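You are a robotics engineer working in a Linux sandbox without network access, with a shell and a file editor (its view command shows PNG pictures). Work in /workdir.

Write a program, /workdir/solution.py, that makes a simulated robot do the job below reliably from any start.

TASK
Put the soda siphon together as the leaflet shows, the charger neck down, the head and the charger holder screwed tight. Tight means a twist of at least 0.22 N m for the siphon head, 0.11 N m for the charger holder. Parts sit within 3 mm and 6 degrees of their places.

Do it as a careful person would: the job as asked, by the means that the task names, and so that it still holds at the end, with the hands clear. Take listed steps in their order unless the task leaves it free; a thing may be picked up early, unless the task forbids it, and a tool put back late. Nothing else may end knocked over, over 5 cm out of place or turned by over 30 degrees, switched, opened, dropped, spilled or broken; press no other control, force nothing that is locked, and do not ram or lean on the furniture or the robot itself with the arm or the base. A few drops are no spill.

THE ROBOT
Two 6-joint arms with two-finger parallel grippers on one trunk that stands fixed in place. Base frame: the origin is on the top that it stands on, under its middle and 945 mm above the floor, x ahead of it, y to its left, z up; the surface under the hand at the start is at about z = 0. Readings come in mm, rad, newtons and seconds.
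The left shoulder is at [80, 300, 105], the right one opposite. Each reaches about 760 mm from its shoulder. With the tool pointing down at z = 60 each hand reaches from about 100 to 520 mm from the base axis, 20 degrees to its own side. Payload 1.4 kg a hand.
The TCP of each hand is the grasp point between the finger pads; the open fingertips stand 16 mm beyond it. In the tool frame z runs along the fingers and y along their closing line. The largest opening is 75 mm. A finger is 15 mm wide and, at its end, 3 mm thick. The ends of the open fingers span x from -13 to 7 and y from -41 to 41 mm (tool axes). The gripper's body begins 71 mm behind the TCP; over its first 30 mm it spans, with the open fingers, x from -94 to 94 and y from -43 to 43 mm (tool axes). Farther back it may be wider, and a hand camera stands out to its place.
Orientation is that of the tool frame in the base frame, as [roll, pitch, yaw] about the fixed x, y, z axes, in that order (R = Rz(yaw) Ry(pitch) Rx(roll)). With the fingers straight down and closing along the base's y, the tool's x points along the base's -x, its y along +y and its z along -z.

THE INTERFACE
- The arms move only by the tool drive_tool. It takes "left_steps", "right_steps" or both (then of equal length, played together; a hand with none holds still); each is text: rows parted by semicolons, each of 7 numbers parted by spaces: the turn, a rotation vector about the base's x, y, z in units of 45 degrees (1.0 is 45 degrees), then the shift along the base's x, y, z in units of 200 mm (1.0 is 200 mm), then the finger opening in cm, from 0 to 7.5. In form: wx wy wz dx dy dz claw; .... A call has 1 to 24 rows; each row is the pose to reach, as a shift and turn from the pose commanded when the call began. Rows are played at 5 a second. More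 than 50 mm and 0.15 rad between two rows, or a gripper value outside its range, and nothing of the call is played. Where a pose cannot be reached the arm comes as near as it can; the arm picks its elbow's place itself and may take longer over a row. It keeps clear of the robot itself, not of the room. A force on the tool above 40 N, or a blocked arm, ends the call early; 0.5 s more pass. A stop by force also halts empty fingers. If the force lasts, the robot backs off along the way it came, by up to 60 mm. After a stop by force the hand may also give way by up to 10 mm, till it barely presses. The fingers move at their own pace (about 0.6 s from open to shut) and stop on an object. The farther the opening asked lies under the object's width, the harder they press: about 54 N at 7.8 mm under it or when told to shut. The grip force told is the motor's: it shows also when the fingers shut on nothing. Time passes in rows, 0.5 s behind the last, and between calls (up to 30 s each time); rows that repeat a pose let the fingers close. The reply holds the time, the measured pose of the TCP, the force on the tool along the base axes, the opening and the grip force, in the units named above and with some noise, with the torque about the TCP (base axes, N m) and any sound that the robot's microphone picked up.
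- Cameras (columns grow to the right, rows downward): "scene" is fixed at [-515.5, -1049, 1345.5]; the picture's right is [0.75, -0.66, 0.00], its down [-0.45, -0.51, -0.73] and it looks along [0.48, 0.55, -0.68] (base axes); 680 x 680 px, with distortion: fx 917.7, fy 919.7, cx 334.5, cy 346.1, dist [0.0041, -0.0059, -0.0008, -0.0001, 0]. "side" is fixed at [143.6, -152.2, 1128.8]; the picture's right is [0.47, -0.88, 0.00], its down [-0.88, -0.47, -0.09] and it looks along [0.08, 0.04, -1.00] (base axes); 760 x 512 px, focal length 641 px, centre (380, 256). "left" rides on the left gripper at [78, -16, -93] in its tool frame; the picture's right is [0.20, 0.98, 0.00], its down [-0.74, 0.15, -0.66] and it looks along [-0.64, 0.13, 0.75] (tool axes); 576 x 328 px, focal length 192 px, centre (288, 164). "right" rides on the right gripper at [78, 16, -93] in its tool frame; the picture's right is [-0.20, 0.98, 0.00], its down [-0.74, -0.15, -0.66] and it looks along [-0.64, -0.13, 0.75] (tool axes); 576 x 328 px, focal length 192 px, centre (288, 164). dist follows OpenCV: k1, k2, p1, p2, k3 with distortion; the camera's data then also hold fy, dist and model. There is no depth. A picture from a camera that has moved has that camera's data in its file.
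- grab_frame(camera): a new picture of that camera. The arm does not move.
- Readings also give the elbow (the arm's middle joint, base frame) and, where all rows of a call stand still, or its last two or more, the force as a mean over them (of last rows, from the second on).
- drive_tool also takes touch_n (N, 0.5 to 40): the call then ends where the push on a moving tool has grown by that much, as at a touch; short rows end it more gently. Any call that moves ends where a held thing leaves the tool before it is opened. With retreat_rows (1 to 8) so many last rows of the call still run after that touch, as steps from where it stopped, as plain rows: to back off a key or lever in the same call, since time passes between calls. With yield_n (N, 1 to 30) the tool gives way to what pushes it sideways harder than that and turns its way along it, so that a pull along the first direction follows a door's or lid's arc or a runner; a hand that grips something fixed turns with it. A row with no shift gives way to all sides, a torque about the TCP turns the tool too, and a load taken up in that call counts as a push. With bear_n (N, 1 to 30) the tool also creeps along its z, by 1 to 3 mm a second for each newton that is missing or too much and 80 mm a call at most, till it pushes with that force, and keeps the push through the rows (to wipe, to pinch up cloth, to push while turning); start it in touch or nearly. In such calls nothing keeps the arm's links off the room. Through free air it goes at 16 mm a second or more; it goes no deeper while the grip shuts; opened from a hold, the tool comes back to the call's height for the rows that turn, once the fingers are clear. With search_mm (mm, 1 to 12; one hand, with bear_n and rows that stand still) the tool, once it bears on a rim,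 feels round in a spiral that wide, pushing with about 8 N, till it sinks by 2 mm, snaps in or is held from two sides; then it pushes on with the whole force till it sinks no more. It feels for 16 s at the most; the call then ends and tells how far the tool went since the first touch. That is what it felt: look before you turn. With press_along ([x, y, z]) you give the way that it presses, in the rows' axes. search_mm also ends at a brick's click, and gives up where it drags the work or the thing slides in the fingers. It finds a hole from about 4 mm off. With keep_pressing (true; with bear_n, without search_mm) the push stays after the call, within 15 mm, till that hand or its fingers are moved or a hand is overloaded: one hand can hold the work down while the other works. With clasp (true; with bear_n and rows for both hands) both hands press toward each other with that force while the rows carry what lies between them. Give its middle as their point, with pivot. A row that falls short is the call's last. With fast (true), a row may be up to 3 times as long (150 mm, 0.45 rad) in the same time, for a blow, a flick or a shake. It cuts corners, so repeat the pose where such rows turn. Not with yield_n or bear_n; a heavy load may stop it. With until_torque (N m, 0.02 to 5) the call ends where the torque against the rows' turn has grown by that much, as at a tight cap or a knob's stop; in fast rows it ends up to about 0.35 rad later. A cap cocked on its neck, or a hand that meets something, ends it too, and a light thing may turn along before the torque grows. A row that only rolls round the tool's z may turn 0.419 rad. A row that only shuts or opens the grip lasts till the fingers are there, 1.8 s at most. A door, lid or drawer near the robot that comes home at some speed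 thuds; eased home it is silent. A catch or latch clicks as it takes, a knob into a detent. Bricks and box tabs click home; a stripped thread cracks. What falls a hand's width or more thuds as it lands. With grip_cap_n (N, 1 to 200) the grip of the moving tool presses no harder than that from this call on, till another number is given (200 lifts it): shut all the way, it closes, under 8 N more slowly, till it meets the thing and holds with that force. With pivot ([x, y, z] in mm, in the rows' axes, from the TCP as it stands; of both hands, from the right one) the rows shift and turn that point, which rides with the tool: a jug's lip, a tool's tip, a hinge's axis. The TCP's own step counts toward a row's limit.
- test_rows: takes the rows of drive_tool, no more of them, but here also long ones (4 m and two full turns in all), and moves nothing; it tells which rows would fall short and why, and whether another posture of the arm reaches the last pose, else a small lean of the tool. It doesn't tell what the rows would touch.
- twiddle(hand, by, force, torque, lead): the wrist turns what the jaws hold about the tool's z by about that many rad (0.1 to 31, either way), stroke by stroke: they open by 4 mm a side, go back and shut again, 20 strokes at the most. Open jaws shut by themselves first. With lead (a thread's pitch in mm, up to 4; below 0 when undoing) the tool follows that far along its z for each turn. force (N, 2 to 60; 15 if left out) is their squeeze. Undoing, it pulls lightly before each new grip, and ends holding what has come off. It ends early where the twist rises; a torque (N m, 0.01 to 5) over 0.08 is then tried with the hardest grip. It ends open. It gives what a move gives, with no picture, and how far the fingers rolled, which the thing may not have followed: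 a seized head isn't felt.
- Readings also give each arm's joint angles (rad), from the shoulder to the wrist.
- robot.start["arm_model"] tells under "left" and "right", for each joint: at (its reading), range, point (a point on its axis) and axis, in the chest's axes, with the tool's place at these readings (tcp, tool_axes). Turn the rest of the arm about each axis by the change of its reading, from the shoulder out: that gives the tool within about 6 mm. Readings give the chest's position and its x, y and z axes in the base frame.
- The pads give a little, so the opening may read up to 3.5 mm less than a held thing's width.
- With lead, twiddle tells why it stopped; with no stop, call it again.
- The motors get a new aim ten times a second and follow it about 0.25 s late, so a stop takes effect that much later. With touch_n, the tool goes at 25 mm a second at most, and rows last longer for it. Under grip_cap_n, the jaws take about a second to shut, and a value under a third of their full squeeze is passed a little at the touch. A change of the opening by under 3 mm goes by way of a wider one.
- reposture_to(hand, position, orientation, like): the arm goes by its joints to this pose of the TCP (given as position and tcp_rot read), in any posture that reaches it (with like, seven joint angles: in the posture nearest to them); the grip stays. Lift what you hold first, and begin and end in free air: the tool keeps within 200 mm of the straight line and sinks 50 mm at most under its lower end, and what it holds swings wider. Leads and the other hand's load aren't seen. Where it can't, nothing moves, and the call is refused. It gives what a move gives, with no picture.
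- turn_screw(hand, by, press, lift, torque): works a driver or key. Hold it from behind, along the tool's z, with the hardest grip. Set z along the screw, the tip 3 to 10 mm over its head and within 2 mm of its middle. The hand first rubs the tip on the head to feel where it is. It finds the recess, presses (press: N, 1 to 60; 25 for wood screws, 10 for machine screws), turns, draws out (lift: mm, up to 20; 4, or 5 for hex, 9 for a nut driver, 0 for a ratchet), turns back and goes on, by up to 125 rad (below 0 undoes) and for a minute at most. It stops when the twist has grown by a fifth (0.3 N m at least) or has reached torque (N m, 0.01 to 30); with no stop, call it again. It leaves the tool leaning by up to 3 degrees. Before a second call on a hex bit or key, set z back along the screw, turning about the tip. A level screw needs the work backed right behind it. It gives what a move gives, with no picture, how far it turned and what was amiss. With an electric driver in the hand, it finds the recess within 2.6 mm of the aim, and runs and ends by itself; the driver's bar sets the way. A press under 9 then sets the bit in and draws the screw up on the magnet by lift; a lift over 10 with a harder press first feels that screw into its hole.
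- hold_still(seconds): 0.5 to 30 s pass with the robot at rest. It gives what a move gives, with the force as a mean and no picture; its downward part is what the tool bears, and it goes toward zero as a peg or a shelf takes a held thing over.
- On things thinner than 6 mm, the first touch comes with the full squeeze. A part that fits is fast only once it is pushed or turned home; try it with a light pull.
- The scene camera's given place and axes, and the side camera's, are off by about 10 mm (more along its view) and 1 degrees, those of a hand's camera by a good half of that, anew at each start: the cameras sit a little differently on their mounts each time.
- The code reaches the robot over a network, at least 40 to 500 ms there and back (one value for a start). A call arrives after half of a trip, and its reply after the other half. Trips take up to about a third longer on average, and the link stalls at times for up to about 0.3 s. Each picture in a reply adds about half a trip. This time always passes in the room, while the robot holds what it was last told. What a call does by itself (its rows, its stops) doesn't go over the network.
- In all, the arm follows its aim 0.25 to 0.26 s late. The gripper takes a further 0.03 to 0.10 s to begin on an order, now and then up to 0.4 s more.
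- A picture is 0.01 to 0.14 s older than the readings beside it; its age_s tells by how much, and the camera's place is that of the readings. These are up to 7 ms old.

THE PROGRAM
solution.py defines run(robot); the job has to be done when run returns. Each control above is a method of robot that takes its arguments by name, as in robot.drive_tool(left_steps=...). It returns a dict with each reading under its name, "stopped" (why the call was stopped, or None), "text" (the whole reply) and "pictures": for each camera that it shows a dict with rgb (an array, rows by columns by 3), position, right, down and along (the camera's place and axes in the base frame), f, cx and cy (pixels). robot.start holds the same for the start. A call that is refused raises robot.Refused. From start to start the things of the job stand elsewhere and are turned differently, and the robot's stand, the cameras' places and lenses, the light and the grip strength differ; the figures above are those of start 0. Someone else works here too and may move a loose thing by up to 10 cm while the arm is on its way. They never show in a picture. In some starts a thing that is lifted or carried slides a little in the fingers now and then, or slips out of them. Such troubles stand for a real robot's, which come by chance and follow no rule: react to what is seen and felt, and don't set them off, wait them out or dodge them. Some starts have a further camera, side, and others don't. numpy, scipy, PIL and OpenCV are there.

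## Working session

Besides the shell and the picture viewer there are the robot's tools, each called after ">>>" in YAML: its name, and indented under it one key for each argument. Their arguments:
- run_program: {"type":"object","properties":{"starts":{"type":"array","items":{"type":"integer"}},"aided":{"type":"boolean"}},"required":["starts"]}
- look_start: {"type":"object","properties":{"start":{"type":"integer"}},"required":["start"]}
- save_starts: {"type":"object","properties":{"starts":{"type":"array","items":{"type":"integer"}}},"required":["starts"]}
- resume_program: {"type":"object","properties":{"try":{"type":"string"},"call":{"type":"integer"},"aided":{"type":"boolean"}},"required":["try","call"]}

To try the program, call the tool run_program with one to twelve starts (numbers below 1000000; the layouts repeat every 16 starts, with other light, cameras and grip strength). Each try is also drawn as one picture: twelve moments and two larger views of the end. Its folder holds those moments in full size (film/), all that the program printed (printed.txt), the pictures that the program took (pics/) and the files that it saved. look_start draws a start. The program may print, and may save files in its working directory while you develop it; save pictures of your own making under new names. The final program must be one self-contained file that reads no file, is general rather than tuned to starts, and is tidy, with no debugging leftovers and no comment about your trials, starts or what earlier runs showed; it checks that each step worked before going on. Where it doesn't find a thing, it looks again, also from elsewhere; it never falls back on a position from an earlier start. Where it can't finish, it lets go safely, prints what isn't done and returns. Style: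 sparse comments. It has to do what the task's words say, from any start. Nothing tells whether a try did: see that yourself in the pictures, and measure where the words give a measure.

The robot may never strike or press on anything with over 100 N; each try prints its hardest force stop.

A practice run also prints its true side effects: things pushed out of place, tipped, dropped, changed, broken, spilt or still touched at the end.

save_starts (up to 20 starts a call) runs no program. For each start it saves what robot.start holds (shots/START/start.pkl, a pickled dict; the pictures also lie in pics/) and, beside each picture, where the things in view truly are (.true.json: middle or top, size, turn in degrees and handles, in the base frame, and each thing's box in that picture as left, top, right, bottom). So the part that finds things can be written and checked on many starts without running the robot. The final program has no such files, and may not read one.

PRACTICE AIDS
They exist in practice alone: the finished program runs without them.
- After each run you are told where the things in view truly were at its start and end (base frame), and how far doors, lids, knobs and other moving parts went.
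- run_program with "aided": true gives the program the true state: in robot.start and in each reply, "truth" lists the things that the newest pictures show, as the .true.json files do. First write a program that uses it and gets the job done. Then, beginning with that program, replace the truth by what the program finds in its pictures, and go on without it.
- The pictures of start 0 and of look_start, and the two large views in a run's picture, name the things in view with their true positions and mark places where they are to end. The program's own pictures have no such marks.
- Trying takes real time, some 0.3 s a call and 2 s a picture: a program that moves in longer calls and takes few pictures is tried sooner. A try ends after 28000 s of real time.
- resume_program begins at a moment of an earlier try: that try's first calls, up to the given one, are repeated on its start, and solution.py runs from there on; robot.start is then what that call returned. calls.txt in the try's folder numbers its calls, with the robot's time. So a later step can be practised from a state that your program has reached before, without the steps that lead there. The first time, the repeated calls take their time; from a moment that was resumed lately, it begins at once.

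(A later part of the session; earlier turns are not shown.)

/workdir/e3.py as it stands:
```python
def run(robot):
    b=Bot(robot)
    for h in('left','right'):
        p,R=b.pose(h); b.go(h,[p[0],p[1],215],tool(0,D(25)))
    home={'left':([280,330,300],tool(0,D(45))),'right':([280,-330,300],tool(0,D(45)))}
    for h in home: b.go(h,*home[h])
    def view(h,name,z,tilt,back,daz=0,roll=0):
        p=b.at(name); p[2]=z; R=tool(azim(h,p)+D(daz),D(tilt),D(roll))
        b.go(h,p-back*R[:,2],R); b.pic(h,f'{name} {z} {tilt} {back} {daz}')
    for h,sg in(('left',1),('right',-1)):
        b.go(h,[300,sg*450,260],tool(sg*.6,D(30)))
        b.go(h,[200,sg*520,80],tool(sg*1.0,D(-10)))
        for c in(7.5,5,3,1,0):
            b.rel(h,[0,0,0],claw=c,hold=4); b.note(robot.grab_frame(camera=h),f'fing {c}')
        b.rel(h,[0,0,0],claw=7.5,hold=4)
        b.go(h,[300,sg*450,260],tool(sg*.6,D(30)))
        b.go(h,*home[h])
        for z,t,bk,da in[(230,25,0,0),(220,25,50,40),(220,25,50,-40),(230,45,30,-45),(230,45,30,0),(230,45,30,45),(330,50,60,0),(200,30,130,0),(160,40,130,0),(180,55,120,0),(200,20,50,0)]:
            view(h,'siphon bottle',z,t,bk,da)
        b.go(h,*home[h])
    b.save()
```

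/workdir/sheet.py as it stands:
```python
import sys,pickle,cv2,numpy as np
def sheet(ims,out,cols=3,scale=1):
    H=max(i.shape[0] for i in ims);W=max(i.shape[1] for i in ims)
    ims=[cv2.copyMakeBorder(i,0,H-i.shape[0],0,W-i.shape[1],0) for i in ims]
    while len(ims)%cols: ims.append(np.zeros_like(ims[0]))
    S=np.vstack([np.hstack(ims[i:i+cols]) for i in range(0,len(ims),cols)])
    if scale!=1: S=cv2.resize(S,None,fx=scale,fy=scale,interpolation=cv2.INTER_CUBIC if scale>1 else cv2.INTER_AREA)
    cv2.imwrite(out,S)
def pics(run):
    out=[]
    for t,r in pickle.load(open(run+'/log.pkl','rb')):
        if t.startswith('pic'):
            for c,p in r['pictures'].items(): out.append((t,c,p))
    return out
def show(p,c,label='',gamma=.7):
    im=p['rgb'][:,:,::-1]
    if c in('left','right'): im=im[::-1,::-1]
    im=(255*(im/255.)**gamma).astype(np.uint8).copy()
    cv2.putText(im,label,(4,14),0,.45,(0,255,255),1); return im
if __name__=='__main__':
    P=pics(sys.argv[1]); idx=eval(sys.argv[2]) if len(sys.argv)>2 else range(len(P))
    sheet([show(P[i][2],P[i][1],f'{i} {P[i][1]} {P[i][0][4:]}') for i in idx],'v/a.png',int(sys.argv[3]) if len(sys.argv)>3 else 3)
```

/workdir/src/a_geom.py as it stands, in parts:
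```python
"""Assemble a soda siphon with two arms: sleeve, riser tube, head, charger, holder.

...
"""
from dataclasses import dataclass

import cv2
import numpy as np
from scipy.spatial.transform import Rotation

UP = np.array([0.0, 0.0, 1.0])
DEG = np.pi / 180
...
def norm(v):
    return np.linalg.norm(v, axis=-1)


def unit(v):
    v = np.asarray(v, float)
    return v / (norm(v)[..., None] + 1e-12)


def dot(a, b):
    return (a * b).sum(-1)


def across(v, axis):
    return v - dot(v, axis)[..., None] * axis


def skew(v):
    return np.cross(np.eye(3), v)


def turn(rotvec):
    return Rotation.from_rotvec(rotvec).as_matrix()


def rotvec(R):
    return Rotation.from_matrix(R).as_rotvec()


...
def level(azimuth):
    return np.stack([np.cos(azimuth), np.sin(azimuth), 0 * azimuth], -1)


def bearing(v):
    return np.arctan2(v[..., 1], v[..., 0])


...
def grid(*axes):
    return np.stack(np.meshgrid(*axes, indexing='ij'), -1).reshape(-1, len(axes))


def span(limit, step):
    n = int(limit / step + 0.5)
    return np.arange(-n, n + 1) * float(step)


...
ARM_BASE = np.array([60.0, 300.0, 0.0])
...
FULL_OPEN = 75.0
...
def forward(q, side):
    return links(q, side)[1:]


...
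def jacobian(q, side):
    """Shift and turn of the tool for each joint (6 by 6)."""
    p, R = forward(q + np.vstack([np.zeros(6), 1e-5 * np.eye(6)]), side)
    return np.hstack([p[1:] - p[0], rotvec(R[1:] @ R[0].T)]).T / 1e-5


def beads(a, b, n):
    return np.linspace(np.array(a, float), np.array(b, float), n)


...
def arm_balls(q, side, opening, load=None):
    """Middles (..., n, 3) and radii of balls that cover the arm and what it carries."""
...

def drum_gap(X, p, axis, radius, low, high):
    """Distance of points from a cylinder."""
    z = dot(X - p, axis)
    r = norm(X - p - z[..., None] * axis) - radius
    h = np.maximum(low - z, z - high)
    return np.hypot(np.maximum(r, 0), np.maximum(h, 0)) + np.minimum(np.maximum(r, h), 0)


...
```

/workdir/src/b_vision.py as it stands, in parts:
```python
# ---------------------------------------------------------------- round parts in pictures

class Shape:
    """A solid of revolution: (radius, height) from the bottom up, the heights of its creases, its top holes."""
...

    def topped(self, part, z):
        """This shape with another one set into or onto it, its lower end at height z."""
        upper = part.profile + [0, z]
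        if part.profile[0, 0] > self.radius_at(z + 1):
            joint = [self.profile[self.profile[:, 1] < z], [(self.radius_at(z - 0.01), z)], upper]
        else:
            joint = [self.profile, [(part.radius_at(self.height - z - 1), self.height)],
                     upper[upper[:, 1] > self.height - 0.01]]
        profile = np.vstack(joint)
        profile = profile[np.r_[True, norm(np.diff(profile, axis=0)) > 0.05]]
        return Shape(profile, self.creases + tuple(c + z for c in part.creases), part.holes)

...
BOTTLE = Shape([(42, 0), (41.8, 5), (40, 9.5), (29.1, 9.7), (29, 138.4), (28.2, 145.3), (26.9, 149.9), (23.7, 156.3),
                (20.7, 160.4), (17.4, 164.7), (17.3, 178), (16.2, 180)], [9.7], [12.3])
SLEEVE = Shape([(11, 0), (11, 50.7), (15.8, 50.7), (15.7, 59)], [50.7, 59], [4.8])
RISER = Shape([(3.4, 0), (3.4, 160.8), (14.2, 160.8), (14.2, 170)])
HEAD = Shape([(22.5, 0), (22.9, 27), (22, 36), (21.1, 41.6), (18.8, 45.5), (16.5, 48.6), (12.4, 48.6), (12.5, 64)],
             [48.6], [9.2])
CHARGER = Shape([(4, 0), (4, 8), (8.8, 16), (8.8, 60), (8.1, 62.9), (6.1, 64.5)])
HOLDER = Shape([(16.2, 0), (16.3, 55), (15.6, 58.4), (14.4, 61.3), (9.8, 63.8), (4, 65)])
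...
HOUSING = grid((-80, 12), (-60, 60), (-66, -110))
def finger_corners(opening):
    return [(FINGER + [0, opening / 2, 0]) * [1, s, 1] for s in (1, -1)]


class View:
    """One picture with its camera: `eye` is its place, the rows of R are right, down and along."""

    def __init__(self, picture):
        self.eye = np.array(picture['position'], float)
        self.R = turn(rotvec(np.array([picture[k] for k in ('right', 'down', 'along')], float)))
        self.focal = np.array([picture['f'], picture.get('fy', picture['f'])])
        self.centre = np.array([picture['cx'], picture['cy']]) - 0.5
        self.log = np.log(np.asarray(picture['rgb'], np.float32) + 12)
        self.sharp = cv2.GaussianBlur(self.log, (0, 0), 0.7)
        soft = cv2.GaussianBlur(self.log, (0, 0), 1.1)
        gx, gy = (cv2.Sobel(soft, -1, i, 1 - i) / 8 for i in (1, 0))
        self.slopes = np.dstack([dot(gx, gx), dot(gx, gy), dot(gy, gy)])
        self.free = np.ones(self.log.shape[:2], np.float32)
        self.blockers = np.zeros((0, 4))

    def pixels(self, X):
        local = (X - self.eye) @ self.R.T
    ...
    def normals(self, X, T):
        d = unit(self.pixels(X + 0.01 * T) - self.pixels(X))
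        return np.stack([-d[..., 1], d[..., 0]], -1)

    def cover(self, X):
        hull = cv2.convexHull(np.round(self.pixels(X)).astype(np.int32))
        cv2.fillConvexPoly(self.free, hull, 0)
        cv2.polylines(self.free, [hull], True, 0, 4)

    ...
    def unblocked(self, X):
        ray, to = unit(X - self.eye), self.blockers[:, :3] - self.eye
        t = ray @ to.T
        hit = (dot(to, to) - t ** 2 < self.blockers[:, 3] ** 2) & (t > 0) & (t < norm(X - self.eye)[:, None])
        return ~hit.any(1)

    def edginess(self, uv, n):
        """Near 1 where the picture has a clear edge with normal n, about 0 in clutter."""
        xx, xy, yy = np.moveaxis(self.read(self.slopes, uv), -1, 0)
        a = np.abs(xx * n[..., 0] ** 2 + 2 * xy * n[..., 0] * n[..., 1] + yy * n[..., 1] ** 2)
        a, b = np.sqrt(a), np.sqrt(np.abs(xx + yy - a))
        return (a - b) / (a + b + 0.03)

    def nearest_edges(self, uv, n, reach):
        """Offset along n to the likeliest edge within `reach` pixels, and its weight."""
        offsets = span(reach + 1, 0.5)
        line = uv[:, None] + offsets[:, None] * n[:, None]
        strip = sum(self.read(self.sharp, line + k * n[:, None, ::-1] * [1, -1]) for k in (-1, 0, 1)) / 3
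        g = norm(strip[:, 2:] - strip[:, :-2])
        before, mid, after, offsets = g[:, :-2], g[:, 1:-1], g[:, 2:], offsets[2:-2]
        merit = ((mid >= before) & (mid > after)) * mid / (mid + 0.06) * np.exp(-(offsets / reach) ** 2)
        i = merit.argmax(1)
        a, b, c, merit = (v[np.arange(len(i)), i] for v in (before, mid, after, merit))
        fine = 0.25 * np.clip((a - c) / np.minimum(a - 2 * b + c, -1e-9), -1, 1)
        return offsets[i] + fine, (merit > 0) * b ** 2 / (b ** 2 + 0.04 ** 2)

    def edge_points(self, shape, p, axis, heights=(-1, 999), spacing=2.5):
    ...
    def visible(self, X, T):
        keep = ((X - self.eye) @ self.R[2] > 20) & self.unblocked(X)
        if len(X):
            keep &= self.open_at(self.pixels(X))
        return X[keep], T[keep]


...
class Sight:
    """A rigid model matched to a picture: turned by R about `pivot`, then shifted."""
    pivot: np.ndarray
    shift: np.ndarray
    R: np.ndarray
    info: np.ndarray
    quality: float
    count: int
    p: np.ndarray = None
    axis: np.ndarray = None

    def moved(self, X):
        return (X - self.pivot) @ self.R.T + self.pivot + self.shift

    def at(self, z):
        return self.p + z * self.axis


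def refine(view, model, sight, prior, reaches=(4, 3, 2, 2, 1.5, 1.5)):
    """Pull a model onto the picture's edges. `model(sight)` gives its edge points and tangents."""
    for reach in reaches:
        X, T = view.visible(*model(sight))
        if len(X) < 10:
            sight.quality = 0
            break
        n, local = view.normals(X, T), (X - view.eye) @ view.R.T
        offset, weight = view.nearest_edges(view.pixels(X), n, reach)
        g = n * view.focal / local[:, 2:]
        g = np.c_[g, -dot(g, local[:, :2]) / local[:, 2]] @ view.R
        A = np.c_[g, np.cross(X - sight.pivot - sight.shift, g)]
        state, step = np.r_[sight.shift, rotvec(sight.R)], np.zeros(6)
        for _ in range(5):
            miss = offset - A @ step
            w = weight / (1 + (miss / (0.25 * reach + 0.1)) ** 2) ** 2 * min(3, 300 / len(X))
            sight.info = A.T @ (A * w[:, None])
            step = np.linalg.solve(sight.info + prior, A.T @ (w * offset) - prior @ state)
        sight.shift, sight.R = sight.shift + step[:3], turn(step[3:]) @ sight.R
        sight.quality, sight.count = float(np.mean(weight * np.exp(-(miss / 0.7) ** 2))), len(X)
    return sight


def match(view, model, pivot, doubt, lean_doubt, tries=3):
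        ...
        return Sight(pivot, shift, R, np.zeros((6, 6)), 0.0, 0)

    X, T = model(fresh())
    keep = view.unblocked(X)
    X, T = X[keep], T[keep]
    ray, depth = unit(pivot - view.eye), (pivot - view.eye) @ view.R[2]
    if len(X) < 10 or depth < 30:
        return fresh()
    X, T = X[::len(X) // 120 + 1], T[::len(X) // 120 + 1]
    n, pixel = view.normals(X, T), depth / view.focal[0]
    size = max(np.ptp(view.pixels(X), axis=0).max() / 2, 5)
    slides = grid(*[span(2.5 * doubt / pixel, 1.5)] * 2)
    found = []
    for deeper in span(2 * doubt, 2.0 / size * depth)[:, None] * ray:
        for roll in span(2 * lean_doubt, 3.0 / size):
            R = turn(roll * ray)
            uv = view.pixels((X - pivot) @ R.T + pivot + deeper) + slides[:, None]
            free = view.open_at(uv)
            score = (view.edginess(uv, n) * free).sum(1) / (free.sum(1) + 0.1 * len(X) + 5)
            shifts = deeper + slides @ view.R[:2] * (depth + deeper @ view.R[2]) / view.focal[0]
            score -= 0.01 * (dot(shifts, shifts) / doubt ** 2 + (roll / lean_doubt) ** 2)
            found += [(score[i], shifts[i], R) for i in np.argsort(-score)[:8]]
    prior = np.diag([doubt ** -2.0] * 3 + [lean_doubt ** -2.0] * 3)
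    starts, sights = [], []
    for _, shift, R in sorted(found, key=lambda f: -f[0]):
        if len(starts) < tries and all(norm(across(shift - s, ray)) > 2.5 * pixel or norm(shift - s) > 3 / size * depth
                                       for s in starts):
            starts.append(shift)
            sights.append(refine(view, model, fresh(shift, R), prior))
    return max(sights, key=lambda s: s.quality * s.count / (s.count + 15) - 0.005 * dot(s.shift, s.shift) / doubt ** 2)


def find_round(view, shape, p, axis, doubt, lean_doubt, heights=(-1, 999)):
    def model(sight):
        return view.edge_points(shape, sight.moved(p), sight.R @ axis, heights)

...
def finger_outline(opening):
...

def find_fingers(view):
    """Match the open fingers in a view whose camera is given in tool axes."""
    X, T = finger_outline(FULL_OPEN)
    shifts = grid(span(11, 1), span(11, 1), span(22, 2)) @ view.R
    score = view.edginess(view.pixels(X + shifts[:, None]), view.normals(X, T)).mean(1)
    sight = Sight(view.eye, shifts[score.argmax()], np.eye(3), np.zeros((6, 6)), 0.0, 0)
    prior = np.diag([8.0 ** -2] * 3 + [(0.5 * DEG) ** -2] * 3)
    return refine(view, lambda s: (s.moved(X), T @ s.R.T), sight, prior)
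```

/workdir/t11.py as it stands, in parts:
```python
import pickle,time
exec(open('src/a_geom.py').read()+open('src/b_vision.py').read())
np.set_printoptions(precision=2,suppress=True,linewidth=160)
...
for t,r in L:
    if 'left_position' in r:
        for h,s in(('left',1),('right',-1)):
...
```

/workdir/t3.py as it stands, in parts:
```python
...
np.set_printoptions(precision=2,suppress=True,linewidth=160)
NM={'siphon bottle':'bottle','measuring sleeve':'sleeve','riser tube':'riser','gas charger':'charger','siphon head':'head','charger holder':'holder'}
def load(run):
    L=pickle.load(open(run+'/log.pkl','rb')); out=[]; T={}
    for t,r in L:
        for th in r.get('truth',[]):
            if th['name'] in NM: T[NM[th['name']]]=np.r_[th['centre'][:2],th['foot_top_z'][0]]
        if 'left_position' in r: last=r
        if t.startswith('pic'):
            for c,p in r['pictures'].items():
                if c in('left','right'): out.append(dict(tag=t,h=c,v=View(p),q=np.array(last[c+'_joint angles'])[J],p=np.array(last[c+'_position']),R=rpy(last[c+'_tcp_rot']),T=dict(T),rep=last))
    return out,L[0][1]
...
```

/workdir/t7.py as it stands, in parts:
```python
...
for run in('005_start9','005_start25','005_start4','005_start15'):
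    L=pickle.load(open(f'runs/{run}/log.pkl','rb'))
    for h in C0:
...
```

View /workdir/v/a.png

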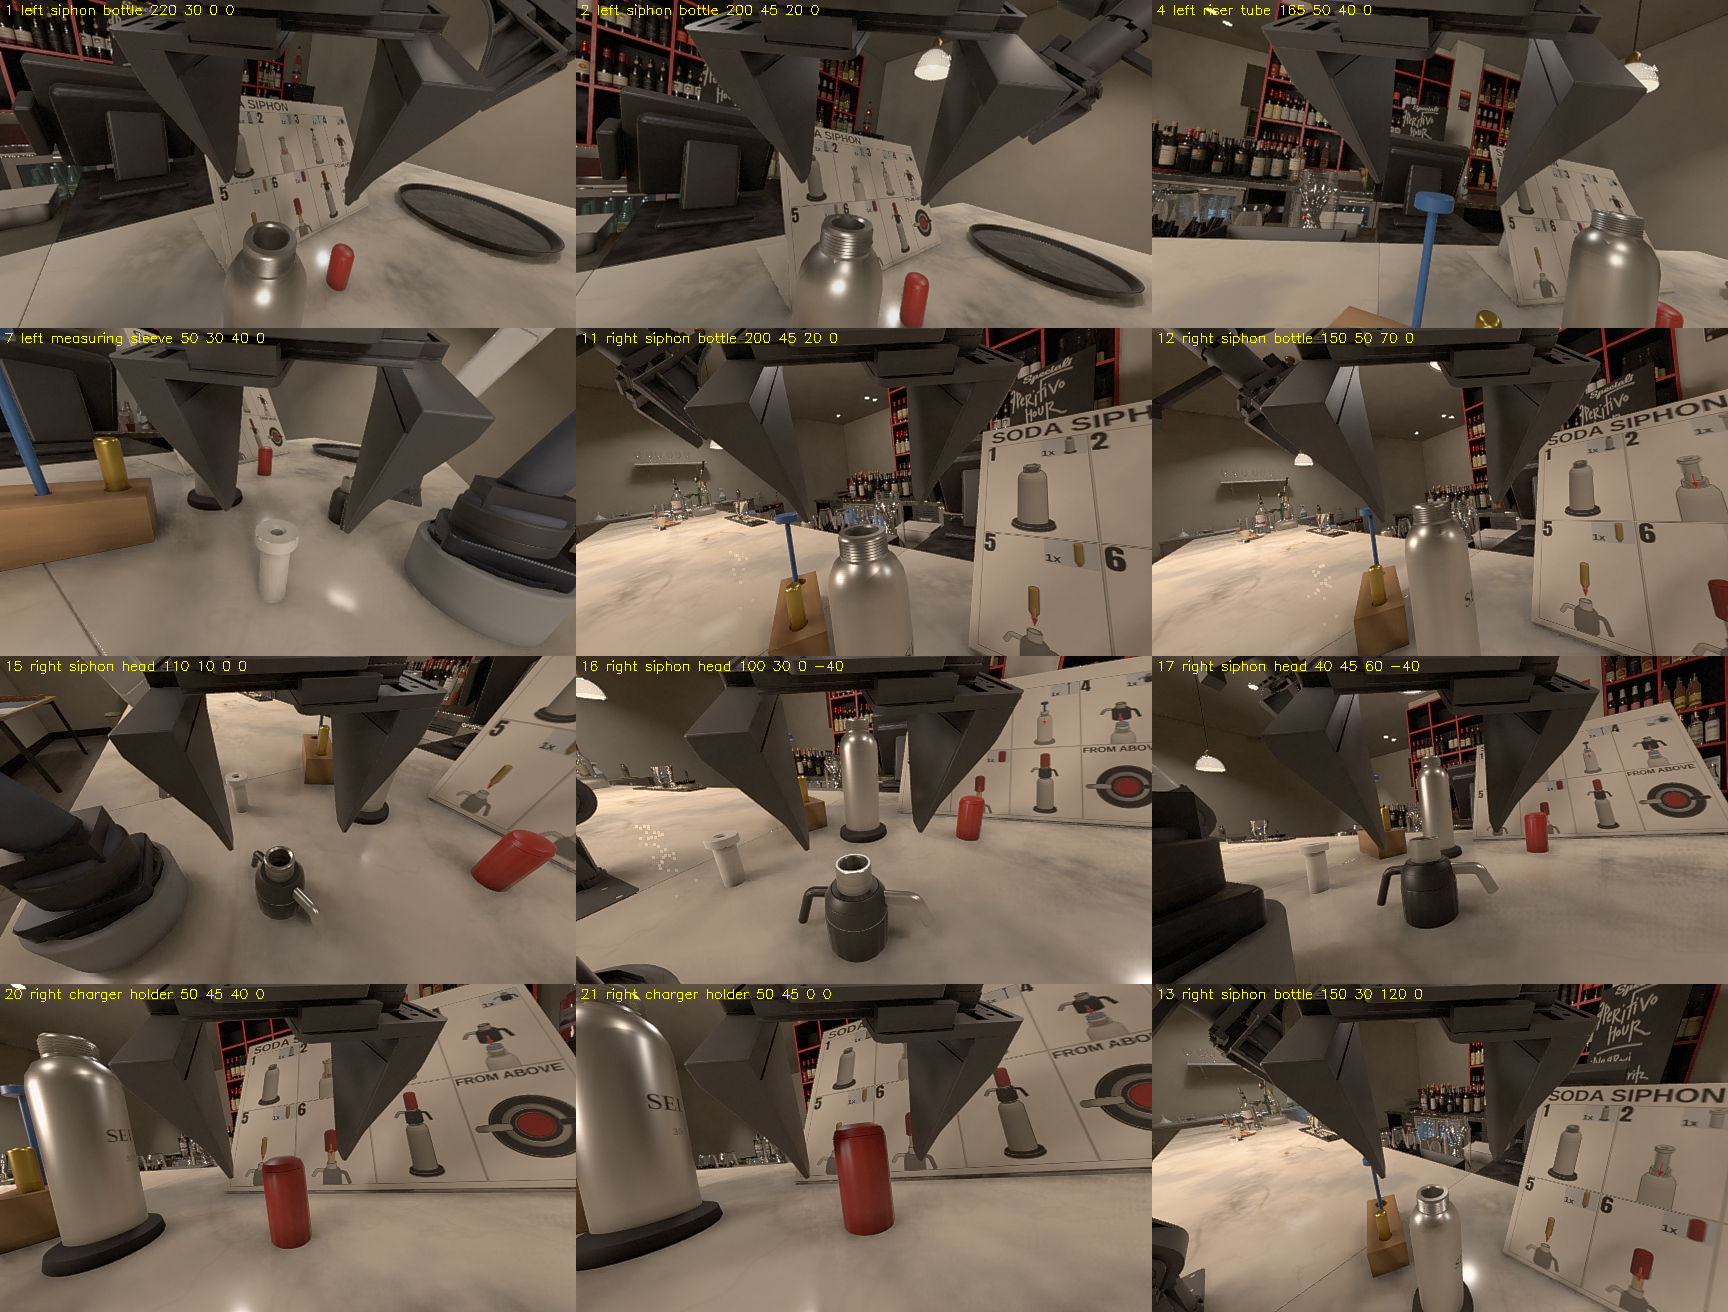

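```bash
cd /workdir && python3 - <<'EOF'
s=open('src/b_vision.py').read()
s=s.replace("""        self.blockers = np.zeros((0, 4))

    def pixels""","""        self.balls, self.solids = np.zeros((0, 4)), []

    def pixels""")
s=s.replace("""        ray, to = unit(X - self.eye), self.blockers[:, :3] - self.eye
        t = ray @ to.T
        hit = (dot(to, to) - t ** 2 < self.blockers[:, 3] ** 2) & (t > 0) & (t < norm(X - self.eye)[:, None])
        return ~hit.any(1)
""","""        return in_sight(self.eye, X, self.balls, self.solids)
""")
s=s.replace('''class View:
''','''def in_sight(eye, X, balls, solids):
    """Which lines from `eye` to X miss all balls and solids."""
    ray, length = unit(X - eye), norm(X - eye)[:, None]
    to = balls[:, :3] - eye[..., None, :]
    t = dot(ray[:, None], to)
    clear = ~((dot(to, to) - t ** 2 < balls[:, 3] ** 2) & (t > 0) & (t < length)).any(1)
    for solid in solids:
        middle, size = solid.bounds()
        t = dot(middle - eye, ray)[:, None]
        near = np.flatnonzero(norm(eye + t * ray - middle) < size)
        t = np.clip(t + np.linspace(-size, size, 40), 0, length - 3)[near]
        clear[near] &= solid.gap(X[near, None] + (t - length[near])[..., None] * ray[near, None]).min(1) > 0.7
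    return clear


class View:
''')
s=s.replace('''    def topped(self''','''    def gap(self, r, z):
        """About the distance of points (radius, height) from the surface; below 0 inside."""
        a, b = self.profile[:-1], self.profile[1:]
        r, z = r[..., None], z[..., None]
        h = np.maximum(a[:, 1] - z, z - b[:, 1])
        return corner_gap(r - np.maximum(a[:, 0], b[:, 0]), h).min(-1)

    def topped(self''')
open('src/b_vision.py','w').write(s)
s=open('src/a_geom.py').read()
a=s.index('def drum_gap'); 
s=s[:a]+'''def corner_gap(r, h):
    return np.hypot(np.maximum(r, 0), np.maximum(h, 0)) + np.minimum(np.maximum(r, h), 0)


def ball_gap(X, balls):
    squared = dot(X, X)[..., None] - 2 * X @ balls[:, :3].T + dot(balls[:, :3], balls[:, :3])
    return (np.sqrt(np.abs(squared)) - balls[:, 3]).min(-1)


'''
open('src/a_geom.py','w').write(s)
EOF
cat > src/c_world.py <<'EOF'
# ---------------------------------------------------------------- what is where

CAMERA_AT = np.array([77.9, -15.7, -93.1])
CAMERA_AXES = turn(rotvec([[0.2031, 0.9792, 0], [-0.7385, 0.153, -0.6567], [-0.643, 0.1334, 0.7542]]))
JOINT_OFFSET = np.array([1.2, 1.2, 1.2, 1.5, 2.2, 2.2]) * DEG
JOINT_PLAY = np.array([0.35, 0.3, 0.3, 0.5, 0.7, 0.7]) * DEG
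MAST = np.c_[beads((0, 0, 110), (-165, 0, 630), 18), np.full(18, 32.0)]


class Arm:
    """`error` holds what the joint readings lack: six lasting offsets, then six of passing play."""

    def __init__(self, name, side, first):
        self.name, self.side, self.slot = name, side, slice(first, first + 12)
        self.error = np.zeros(12)
        self.eye = CAMERA_AT * [1, side, 1]
        self.lens = np.diag([side, 1, 1]) @ CAMERA_AXES @ np.diag([1, side, 1])
        self.opening = self.width = FULL_OPEN
        self.read = self.force = self.torque = self.part = None

    @property
    def q(self):
        return self.read + self.error[:6] + self.error[6:]

    def pose(self):
        return forward(self.q, self.side)

    def balls(self):
        return np.column_stack(arm_balls(self.q, self.side, self.width))

    def correct(self, step):
        self.error += step


class Part:
    """A round part; while `arm` carries it, its pose is kept in tool axes."""

    def __init__(self, name, shape, p=None):
        self.name, self.shape = name, shape
        self.p, self.axis = p, UP
        self.arm = self.slot = None
        self.hull, self.shown = shape, (-1, 999)

    def frame(self):
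        return self.arm.pose() if self.arm else (np.zeros(3), np.eye(3))

    def pose(self):
        p, R = self.frame()
        return p + R @ self.p, R @ self.axis

    def at(self, z):
        p, axis = self.pose()
        return p + z * axis

    def bounds(self):
        return self.at(self.shape.height / 2), np.hypot(self.shape.height / 2, self.shape.radius) + 1

    def gap(self, X, hull=False):
        p, axis = self.pose()
        return (self.hull if hull else self.shape).gap(norm(across(X - p, axis)), (X - p) @ axis)

    def correct(self, step):
        if self.p is not None:
            self.p, self.axis = self.p + step[:3], turn(step[3:]) @ self.axis


@dataclass
class Box:
    middle: np.ndarray
    R: np.ndarray
    half: np.ndarray

    def bounds(self):
        return self.middle, norm(self.half)

    def gap(self, X, hull=False):
        d = np.abs((X - self.middle) @ self.R) - self.half
        return norm(np.maximum(d, 0)) + np.minimum(d.max(-1), 0)


def carry(twist, source, target):
    """A shift and turn (6 rows) about `source`, restated about `target`."""
    return np.vstack([twist[:3] - skew(target - source) @ twist[3:], twist[3:]])


class Belief:
    """One Kalman filter over the arms' joint errors and the parts' poses."""

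    def __init__(self, arms, parts):
        self.bodies = list(arms) + list(parts)
        self.P = np.diag(np.r_[JOINT_OFFSET, JOINT_PLAY, JOINT_OFFSET, JOINT_PLAY, np.zeros(6 * len(parts))] ** 2)
        for i, part in enumerate(parts):
            part.slot = slice(24 + 6 * i, 30 + 6 * i)

    def reset(self, part, shift, lean, about=0):
        """Forget a part's past: its point at height `about` is known to `shift`, its axis to `lean`."""
        self.P[part.slot] = self.P[:, part.slot] = 0
        self.loosen(part, shift, lean, about)

    def loosen(self, part, shift, lean, about=0):
        L = carry(np.diag(np.r_[np.ones(3) * shift, np.ones(3) * lean]), about * part.axis, np.zeros(3))
        self.P[part.slot, part.slot] += L @ L.T

    def wander(self, arm, travel):
        play = slice(arm.slot.start + 6, arm.slot.stop)
        keep = np.exp(-travel / 0.25)
        arm.error[6:] *= keep
        self.P[play] *= keep[:, None]
        self.P[:, play] *= keep
        self.P[play, play] += np.diag(JOINT_PLAY ** 2 * (1 - keep ** 2) + np.minimum(0.5 * travel, 0.1 * DEG) ** 2)

    def twist(self, body, X):
        """How a body moves at X with the filter's state."""
        H = np.zeros((6, len(self.P)))
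        if isinstance(body, Arm):
            H[:, body.slot] = np.tile(carry(jacobian(body.q, body.side), body.pose()[0], X), 2)
            return H
        H[:, body.slot] = carry(np.kron(np.eye(2), body.frame()[1]), body.at(0), X)
        return H + self.twist(body.arm, X) if body.arm else H

    def doubt(self, a, b, X, axis=UP):
        """How uncertain two bodies' relative shift at X and their relative lean are."""
        H = self.twist(a, X) - self.twist(b, X)
        H[3:] = across(H[3:].T, axis).T
        C = H @ self.P @ H.T
        return tuple(np.sqrt(np.linalg.eigvalsh(C[i:i + 3, i:i + 3])[-1]) for i in (0, 3))

    def update(self, H, miss, noise, gate=np.inf):
        S = np.linalg.inv(H @ self.P @ H.T + noise)
        surprise = np.sqrt(miss @ S @ miss)
        if surprise < gate:
            K = self.P @ H.T @ S
            self.P -= K @ H @ self.P
            self.P = (self.P + self.P.T) / 2
            for body in self.bodies:
                body.correct((K @ miss)[body.slot])
        return surprise

    def observe(self, arm, part, sight, eye, gate):
        ray, reach = unit(sight.pivot - eye), norm(sight.pivot - eye)
        along, sideways = np.outer(ray, ray), np.eye(3) - np.outer(ray, ray)
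        noise = np.linalg.inv(sight.info + np.diag([1e-5] * 3 + [1.0] * 3))
        miss = noise @ (sight.info + sight.prior) @ np.r_[sight.shift, rotvec(sight.R)]
        noise[:3, :3] += (0.0015 * reach) ** 2 * sideways + (0.25 / part.shape.radius * reach) ** 2 * along
        noise[3:, 3:] += (0.25 * DEG) ** 2 * along + (1.0 * DEG) ** 2 * sideways
        return self.update(self.twist(part, sight.pivot) - self.twist(arm, sight.pivot), miss, noise, gate)


class World:
    def __init__(self):
        self.left, self.right = self.arms = Arm('left', 1, 0), Arm('right', -1, 12)
        self.parts = [Part('bottle', BOTTLE), Part('measuring sleeve', SLEEVE), Part('riser tube', RISER),
                      Part('siphon head', HEAD), Part('charger', CHARGER), Part('charger holder', HOLDER)]
        self.bottle, self.sleeve, self.riser, self.head, self.charger, self.holder = self.parts
        self.head.hull = Shape([(23, 0), (23, 8), (55, 8), (55, 45), (20, 45), (17, 49), (13, 49), (13, 64)])
        self.belief = Belief(self.arms, self.parts)
        self.stands = [Part('stand', Shape([(r, 0), (r, 100)]), np.array(p, float))
                       for r, p in ((52, ARM_BASE), (52, ARM_BASE * [1, -1, 1]), (54, (0, 0, 0)))]
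        self.boxes = {}

    def other(self, arm):
        return self.right if arm is self.left else self.left

    def loose(self):
        return [part for part in self.parts if part.p is not None]

    def solids(self, *but):
        return [s for s in self.loose() + self.stands + list(self.boxes.values()) if not any(s is b for b in but)]

    def note(self, reply):
        for arm in self.arms:
            read = np.array(reply[arm.name + '_joint angles'], float)[[0, 1, 3, 4, 5, 6]]
            if arm.read is not None:
                self.belief.wander(arm, np.maximum(np.abs(read - arm.read) - 0.001, 0))
            arm.read, arm.width = read, reply[arm.name + '_gripper_width']
            arm.force, arm.torque = (np.array(reply[arm.name + key], float) for key in ('_force', '_ft_torque'))

    def calibrate(self, arm, view):
        """Settle the camera's seat on the hand by how it sees the open fingers."""
        view.eye, view.R = arm.eye, arm.lens
        sight = find_fingers(view)
        if sight.quality > 0.5:
            arm.eye, arm.lens = arm.eye - sight.R.T @ sight.shift, arm.lens @ sight.R
        return sight.quality > 0.5

    def aim(self, arm, view, part=None):
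        """Give a hand's picture its camera's present place, and tell it what stands in the way."""
        p, R = arm.pose()
        view.eye, view.R = p + R @ arm.eye, arm.lens @ R.T
        view.free[:] = 1
        for piece in finger_corners(arm.width) + [HOUSING]:
            view.cover(p + piece @ R.T)
        view.balls, view.solids = np.vstack([self.other(arm).balls(), MAST]), self.solids(part)

    def sight(self, arm, view, part, slack=0):
        self.aim(arm, view, part)
        p, axis = part.pose()
        doubt, lean = self.belief.doubt(part, arm, part.at(np.clip(part.shown, 0, part.shape.height).mean()), axis)
        return find_round(view, part.shape, p, axis, 1.2 * doubt + 1.5 + slack, lean + 1.0 * DEG, part.shown)

    def see(self, arm, view, part, gate=6):
        """Look for a part where it is believed to be; if it is there, learn from it."""
        sight = self.sight(arm, view, part)
        good = sight.quality > 0.45 and sight.count >= 20
        return good and self.belief.observe(arm, part, sight, view.eye, gate) < gate


EOF
python3 - <<'EOF'
s=open('/workdir/src/b_vision.py').read()
s=s.replace('''    count: int
    p: np''','''    count: int
    prior: np.ndarray = None
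    p: np''')
s=s.replace('''    for reach in reaches:
        X, T = view.visible(*model(sight))''','''    sight.prior = prior
    for reach in reaches:
        X, T = view.visible(*model(sight))''')
open('/workdir/src/b_vision.py','w').write(s)
EOF
cat > dev.py <<'EOF'
import pickle,time,os,sys,glob
SRC=''.join(open(f).read() for f in sorted(glob.glob('/workdir/src/[a-z]_*.py')))
exec(compile(SRC,'/workdir/v/all.py','exec')); open('/workdir/v/all.py','w').write(SRC)
np.set_printoptions(precision=2,suppress=True,linewidth=170)
from sheet import sheet
NM={'siphon bottle':'bottle','measuring sleeve':'sleeve','riser tube':'riser','gas charger':'charger','siphon head':'head','charger holder':'holder'}
def paint(view,rgb,items,label='',flip=True):
    im=(255*(rgb[:,:,::-1]/255.)**.7).astype(np.uint8).copy()
    for X,col in items:
        if len(X):
            for u in view.pixels(X):
                if 0<=u[0]<im.shape[1]-1 and 0<=u[1]<im.shape[0]-1: im[int(round(u[1])),int(round(u[0]))]=col
    if flip: im=im[::-1,::-1].copy()
    cv2.putText(im,label,(4,14),0,.45,(0,255,255),1); return im
EOF
cat > u1.py <<'EOF'
from dev import *
rng=np.random.default_rng(0)
for run in sys.argv[1:]:
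  L=pickle.load(open(f'runs/{run}/log.pkl','rb')); w=World(); w.note(L[0][1]); T={}
  for t,r in L:
    for th in r.get('truth',[]):
        if th['name'] in NM: T[NM[th['name']]]=np.r_[th['centre'][:2],th['foot_top_z'][0]]
  for k,p in T.items():
    part=getattr(w,k); part.p=p+np.r_[rng.normal(0,8,2),0]; w.belief.reset(part,np.array([10,10,.5]),(2 if k in('riser','charger') else .3)*DEG)
  w.riser.shown=(47,999); w.charger.shown=(17,999)
  for a in w.arms: print(w.calibrate(a,View(L[0][1]['pictures'][a.name])),a.eye)
  ims=[]
  for t,r in L:
    if 'left_position' in r: w.note(r)
    elif t.startswith('pic'):
        c,pic=list(r['pictures'].items())[0]
        if c not in('left','right'): continue
        a=getattr(w,c); v=View(pic); out=[]; t0=time.time()
        for k in T:
            part=getattr(w,k); w.aim(a,v,part)
            X,_=v.visible(*v.edge_points(part.shape,*part.pose(),part.shown))
            if len(X)<25: continue
            s=w.sight(a,v,part); su=w.belief.observe(a,part,s,v.eye,6) if s.quality>.45 else -1
            out.append(f'{k[:3]} q{s.quality:.2f} n{s.count} d{norm(s.shift):.0f} s{su:.1f}')
        print(c[0],'|'.join(out),f'{time.time()-t0:.1f}s')
        w.aim(a,v); v.solids=[]; ims.append(paint(v,pic['rgb'],[(v.visible(*v.edge_points(p.shape,*p.pose(),p.shown))[0],(0,255,0)) for p in w.loose()]))
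  print({k:(getattr(w,k).p-T[k]).round(1).tolist() for k in T}); print([a.error[:6]/DEG for a in w.arms])
  sheet(ims[::2][:12],'v/a.png')
EOF
OMP_NUM_THREADS=1 python3 u1.py 005_start25 004_start9
```

```text
Still running in the background as job /tmp/bash_jobs.1000/d1cb21b8e6f4 (pid 1747).
```

```bash
cat /tmp/bash_jobs.1000/d1cb21b8e6f4/stdout; top -bn1 | head -12; kill -- -$(cat /tmp/bash_jobs.1000/d1cb21b8e6f4/pid)
```

```text
top - 23:54:00 up  1:12,  0 users,  load average: 1.21, 1.16, 0.85
Tasks: 79 total, 2 running, 77 sleep, 0 d-sleep, 0 stopped, 0 zombie
%Cpu(s): 54.3 us,  6.5 sy,  0.0 ni, 30.4 id,  0.0 wa,  0.0 hi,  0.0 si,  8.7 st 
MiB Mem :   3985.0 total,   1508.0 free,   2536.3 used,    129.4 buff/cache     
MiB Swap:      0.0 total,      0.0 free,      0.0 used.   1448.6 avail Mem 

  PID USER      PR  NI    VIRT    RES    SHR S  %CPU  %MEM     TIME+ COMMAND
 1754 agent     20   0 1918716   1.5g  48760 R 116.2  37.8  14:43.40 python3.13
    1 root      10 -10   67140  12540   9852 S   0.0   0.3   0:17.95 process_a+
    2 root      20   0       0      0      0 S   0.0   0.0   0:00.00 kthreadd
    3 root      20   0       0      0      0 S   0.0   0.0   0:00.00 pool_work+
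    4 root       0 -20       0      0      0 I   0.0   0.0   0:00.00 kworker/R+
```

```bash
cd /workdir && python3 - <<'EOF'
s=open('src/b_vision.py').read()
a=s.index('    def edginess'); b=s.index('    def nearest_edges')
s=s[:a]+'''    @cached_property
    def edge_maps(self):
        """For each edge direction: near 1 on a clear edge, about 0 in clutter. The last map is `free`."""
        soft = cv2.GaussianBlur(self.log, (0, 0), 1.1)
        gx, gy = (cv2.Sobel(soft, -1, i, 1 - i) / 8 for i in (1, 0))
        xx, xy, yy, maps = dot(gx, gx), dot(gx, gy), dot(gy, gy), []
        for c, s, _ in level(np.arange(DIRECTIONS) * np.pi / DIRECTIONS).tolist():
            a = np.abs(xx * c * c + 2 * xy * c * s + yy * s * s)
            a, b = np.sqrt(a), np.sqrt(np.abs(xx + yy - a))
            maps.append((a - b) / (a + b + 0.03) * self.free)
        return np.pad(maps + [self.free], ((0, 0), (2 * SLIDE,) * 2, (2 * SLIDE,) * 2))

    def sweep(self, uv, n, reach):
        """How well edge points fit the picture when slid by up to `reach` whole pixels: slides and scores."""
        windows = sliding_window_view(self.edge_maps, (2 * reach + 1,) * 2, (1, 2))
        direction = np.round(bearing(n) / np.pi * DIRECTIONS).astype(int) % DIRECTIONS
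        u, v = np.clip(np.round(uv).astype(int) + 2 * SLIDE - reach, 0, np.array(windows.shape[2:0:-1]) - 1).T
        score = windows[direction, v, u].sum(0) / (windows[-1, v, u].sum(0) + 0.1 * len(uv) + 5)
        return slides(reach), score.T.ravel()

'''+s[b:]
s=s.replace('''        soft = cv2.GaussianBlur(self.log, (0, 0), 1.1)
        gx, gy = (cv2.Sobel(soft, -1, i, 1 - i) / 8 for i in (1, 0))
        self.slopes = np.dstack([dot(gx, gx), dot(gx, gy), dot(gy, gy)])
''','')
s=s.replace('''def in_sight(''','''DIRECTIONS, SLIDE = 12, 12


@cache
def slides(reach):
    return grid(span(reach, 1), span(reach, 1))


def in_sight(''')
a=s.index('    X, T = X[::len(X) // 120'); b=s.index('    prior = np.diag([doubt')
s=s[:a]+'''    X, T = X[::len(X) // 100 + 1], T[::len(X) // 100 + 1]
    n, pixel = view.normals(X, T), depth / view.focal[0]
    size = max(np.ptp(view.pixels(X), axis=0).max() / 2, 5)
    reach = int(min(SLIDE, 2.5 * doubt / pixel + 1))
    tiles = span(2.4 * doubt, (2 * reach + 1) * pixel)
    places = grid(tiles, tiles, span(2 * doubt, 2.0 / size * depth)) @ [view.R[0], view.R[1], ray]
    found = []
    for roll in span(2 * lean_doubt, 3.0 / size):
        R = turn(roll * ray)
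        for place in places[(norm(places) < 2.6 * doubt) & (places @ view.R[2] > -0.6 * depth)]:
            slide, score = view.sweep(view.pixels((X - pivot) @ R.T + pivot + place), n, reach)
            best = np.argsort(-score)[:12]
            shifts = place + slide[best] @ view.R[:2] * (depth + place @ view.R[2]) / view.focal[0]
            score = score[best] - 0.01 * (dot(shifts, shifts) / doubt ** 2 + (roll / lean_doubt) ** 2)
            found += zip(score, shifts, [R] * 12)
'''+s[b:]
s=s.replace("for _, shift, R in sorted(found, key=lambda f: -f[0]):","for _, shift, R in sorted(found, key=lambda f: -f[0])[:500]:")
a=s.index('def find_fingers')
s=s[:a]+'''def find_fingers(view):
    """Match the open fingers in a view whose camera is given in tool axes."""
    X, T = finger_outline(FULL_OPEN)
    n, shifts = view.normals(X, T), grid(span(11, 1), span(11, 1), span(22, 2)) @ view.R
    u, v = np.moveaxis(np.round(view.pixels(X + shifts[:, None])).astype(int) + 2 * SLIDE, -1, 0)
    score = view.edge_maps[np.round(bearing(n) / np.pi * DIRECTIONS).astype(int) % DIRECTIONS, v, u].mean(1)
    sight = Sight(view.eye, shifts[score.argmax()], np.eye(3), np.zeros((6, 6)), 0.0, 0)
    prior = np.diag([8.0 ** -2] * 3 + [(0.5 * DEG) ** -2] * 3)
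    return refine(view, lambda s: (s.moved(X), T @ s.R.T), sight, prior)


'''
open('src/b_vision.py','w').write(s)
s=open('src/a_geom.py').read()
s=s.replace("from dataclasses import dataclass\n","from dataclasses import dataclass\nfrom functools import cache, cached_property\n").replace("import numpy as np\n","import numpy as np\nfrom numpy.lib.stride_tricks import sliding_window_view\n")
open('src/a_geom.py','w').write(s)
s=open('src/c_world.py').read()
s=s.replace("[1.2, 1.2, 1.2, 1.5, 2.2, 2.2]","[0.9, 0.9, 0.9, 1.2, 1.8, 1.8]")
s=s.replace('''        view.free[:] = 1
        for piece in finger_corners(arm.width) + [HOUSING]:
            view.cover(p + piece @ R.T)
''','')
s=s.replace('''    def calibrate(self, arm, view):
        """Settle the camera's seat on the hand by how it sees the open fingers."""
        view.eye, view.R = arm.eye, arm.lens
''','''    def calibrate(self, arm, picture):
        """Settle the camera's seat on the hand by how it sees the open fingers."""
        view = View(picture)
        view.eye, view.R = arm.eye, arm.lens
''')
s=s.replace('''    def aim(self''','''    def hand_view(self, arm, picture):
        view = View(picture)
        view.eye, view.R = arm.eye, arm.lens
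        for piece in finger_corners(arm.width) + [HOUSING]:
            view.cover(piece)
        self.aim(arm, view)
        return view

    def aim(self''')
s=s.replace("1.2 * doubt + 1.5 + slack","doubt + 1.5 + slack")
open('src/c_world.py','w').write(s)
s=open('u1.py').read()
s=s.replace("View(L[0][1]['pictures'][a.name])","L[0][1]['pictures'][a.name]").replace("v=View(pic)","v=w.hand_view(a,pic)")
open('u1.py','w').write(s)
EOF
OMP_NUM_THREADS=1 timeout 200 python3 -u u1.py 005_start25 004_start9
```

```text
True [ 74.25 -13.38 -91.17]
True [  82.24   13.43 -103.68]
l bot q0.82 n126 d6 s0.7|hol q0.98 n47 d11 s1.0 2.6s
l bot q0.64 n118 d2 s0.7|ris q0.90 n86 d6 s0.8|cha q0.87 n14 d10 s1.2|hol q0.97 n49 d2 s0.8 0.9s
l bot q0.83 n102 d1 s0.5|hol q0.97 n32 d1 s0.7 0.4s
l bot q0.87 n89 d1 s1.0 0.6s
l bot q0.80 n85 d2 s0.5|hol q0.98 n30 d1 s0.6 0.7s
l bot q0.77 n89 d1 s0.5|ris q0.88 n79 d1 s0.9 0.8s
l  0.1s
l bot q0.72 n70 d3 s1.0|hol q0.98 n39 d2 s1.1 0.4s
l bot q0.80 n112 d1 s0.5|ris q0.91 n45 d1 s1.3|hol q0.98 n42 d0 s0.4 0.6s
l bot q0.76 n91 d3 s1.2|ris q0.82 n50 d2 s1.4|hol q0.99 n29 d0 s0.3 0.6s
l bot q0.82 n155 d2 s0.9|hol q0.98 n46 d1 s0.6 0.4s
r bot q0.82 n143 d8 s1.3|ris q0.82 n36 d4 s1.5|cha q0.79 n32 d4 s2.6 1.5s
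r bot q0.85 n142 d1 s1.6|ris q0.87 n71 d4 s2.7|cha q0.69 n27 d2 s2.0 0.6s
r bot q0.77 n128 d3 s0.9|ris q0.86 n69 d2 s0.6|cha q0.77 n32 d4 s4.6 0.7s
r bot q0.82 n92 d1 s1.0|ris q0.89 n46 d1 s1.0 0.8s
r bot q0.85 n99 d1 s1.2|ris q0.88 n66 d1 s1.0|cha q0.76 n33 d3 s3.0 0.8s
r bot q0.83 n99 d2 s1.2|sle q0.58 n27 d5 s1.1|ris q0.92 n50 d2 s1.5 0.7s
r ris q0.95 n32 d5 s1.1 0.2s
r bot q0.78 n71 d1 s0.4|ris q0.87 n58 d1 s1.0 0.5s
r bot q0.87 n130 d1 s0.6|ris q0.90 n39 d0 s0.6|cha q0.73 n26 d1 s1.5 1.3s
r bot q0.77 n97 d1 s0.6|ris q0.83 n53 d0 s1.0 0.4s
r bot q0.80 n177 d1 s0.7|cha q0.78 n27 d2 s1.8 0.5s
{'bottle': [0.6, -1.6, 0.1], 'sleeve': [0.8, 0.7, 0.0], 'riser': [2.1, -0.5, 0.2], 'charger': [1.5, -3.1, -0.4], 'head': [-5.6, -10.1, 0.0], 'holder': [-1.6, -3.3, 0.1]}
[array([ 0.9 ,  0.12, -0.5 , -0.41, -0.18, -1.86]), array([0.06, 0.28, 0.24, 0.59, 1.63, 0.75])]
True [ 70.93 -15.02 -89.35]
True [ 80.11  17.61 -92.41]
l bot q0.77 n72 d20 s2.2 58.0s
l bot q0.78 n120 d2 s1.3|hol q0.99 n48 d4 s0.6 0.6s
l bot q0.76 n122 d2 s1.5|hol q0.97 n41 d0 s0.2 0.6s
l bot q0.73 n75 d4 s1.1|ris q0.91 n77 d6 s0.8 1.5s
l bot q0.74 n78 d3 s2.3|ris q0.85 n127 d2 s1.2 0.6s
l bot q0.78 n118 d5 s1.5|sle q0.63 n58 d14 s1.6|ris q0.86 n83 d1 s1.1|cha q0.85 n33 d13 s1.3|hea q0.69 n86 d10 s2.1|hol q0.93 n37 d2 s0.6 1.2s
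l bot q0.83 n57 d5 s1.5|sle q0.67 n145 d1 s1.0|ris q0.87 n27 d1 s0.9|cha q0.88 n37 d1 s0.5|hea q0.66 n46 d1 s1.3|hol q0.87 n40 d1 s1.2 1.0s
l bot q0.83 n55 d6 s2.4|sle q0.67 n151 d1 s1.2|ris q0.60 n54 d2 s1.7|cha q0.77 n35 d0 s1.2|hea q0.68 n52 d2 s1.0|hol q0.86 n38 d1 s1.0 1.0s
l bot q0.83 n55 d3 s1.6|sle q0.66 n151 d0 s0.3|ris q0.65 n54 d1 s0.9|cha q0.76 n35 d3 s4.5|hea q0.67 n51 d1 s1.0|hol q0.89 n38 d1 s0.9 1.0s
l bot q0.76 n114 d4 s1.3|sle q0.60 n56 d0 s0.6|ris q0.85 n77 d1 s0.9|cha q0.80 n31 d2 s1.1|hea q0.65 n92 d1 s1.0|hol q0.95 n37 d1 s0.5 0.8s
r bot q0.75 n84 d12 s1.4|ris q0.86 n68 d8 s1.8 6.3s
r bot q0.80 n136 d1 s0.7|ris q0.80 n60 d1 s1.8|cha q0.75 n32 d2 s2.0 0.6s
r bot q0.72 n136 d2 s1.0|ris q0.78 n39 d1 s1.4|cha q0.69 n33 d1 s1.4 0.6s
r bot q0.81 n168 d2 s1.2|ris q0.66 n24 d1 s1.2|cha q0.70 n30 d2 s1.5 0.7s
r bot q0.75 n113 d6 s1.6|sle q0.69 n67 d3 s1.8|ris q0.76 n47 d1 s1.1|cha q0.52 n26 d1 s0.8|hea q0.73 n117 d1 s1.0|hol q0.89 n48 d5 s1.7 0.8s
r bot q0.82 n42 d2 s1.3|sle q0.72 n72 d1 s0.7|hea q0.71 n175 d2 s1.3|hol q0.87 n59 d4 s1.5 0.6s
r bot q0.74 n150 d2 s0.9|sle q0.73 n92 d2 s1.2|hea q0.61 n212 d2 s1.8|hol q0.94 n51 d1 s1.0 0.7s
r bot q0.71 n106 d4 s1.3|sle q0.73 n75 d2 s1.6|hea q0.51 n187 d1 s2.0|hol q0.84 n48 d1 s0.7 0.8s
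r bot q0.76 n112 d4 s1.4|sle q0.73 n68 d1 s0.8|ris q0.75 n48 d1 s1.3|cha q0.55 n26 d1 s0.8|hea q0.71 n120 d2 s1.1|hol q0.92 n48 d4 s1.9 0.9s
r bot q0.76 n234 d3 s1.0|hol q0.85 n78 d2 s1.1 0.5s
r bot q0.76 n200 d1 s0.9|cha q0.74 n28 d2 s1.9|hol q0.85 n112 d2 s1.3 0.7s
r bot q0.74 n128 d3 s2.3|hol q0.82 n128 d1 s1.8 0.6s
r bot q0.79 n84 d2 s1.2|ris q0.61 n30 d1 s1.7 0.5s
{'bottle': [2.7, -4.3, -0.0], 'sleeve': [2.6, -0.7, 0.0], 'riser': [6.9, -3.3, -0.3], 'charger': [5.6, -3.7, 0.3], 'head': [-0.5, 0.8, -0.1], 'holder': [-0.2, -6.4, -0.1]}
[array([ 0.71,  0.52, -0.78, -0.6 , -0.26, -1.9 ]), array([-0.59,  0.42, -0.1 ,  1.06,  1.25,  0.  ])]
```

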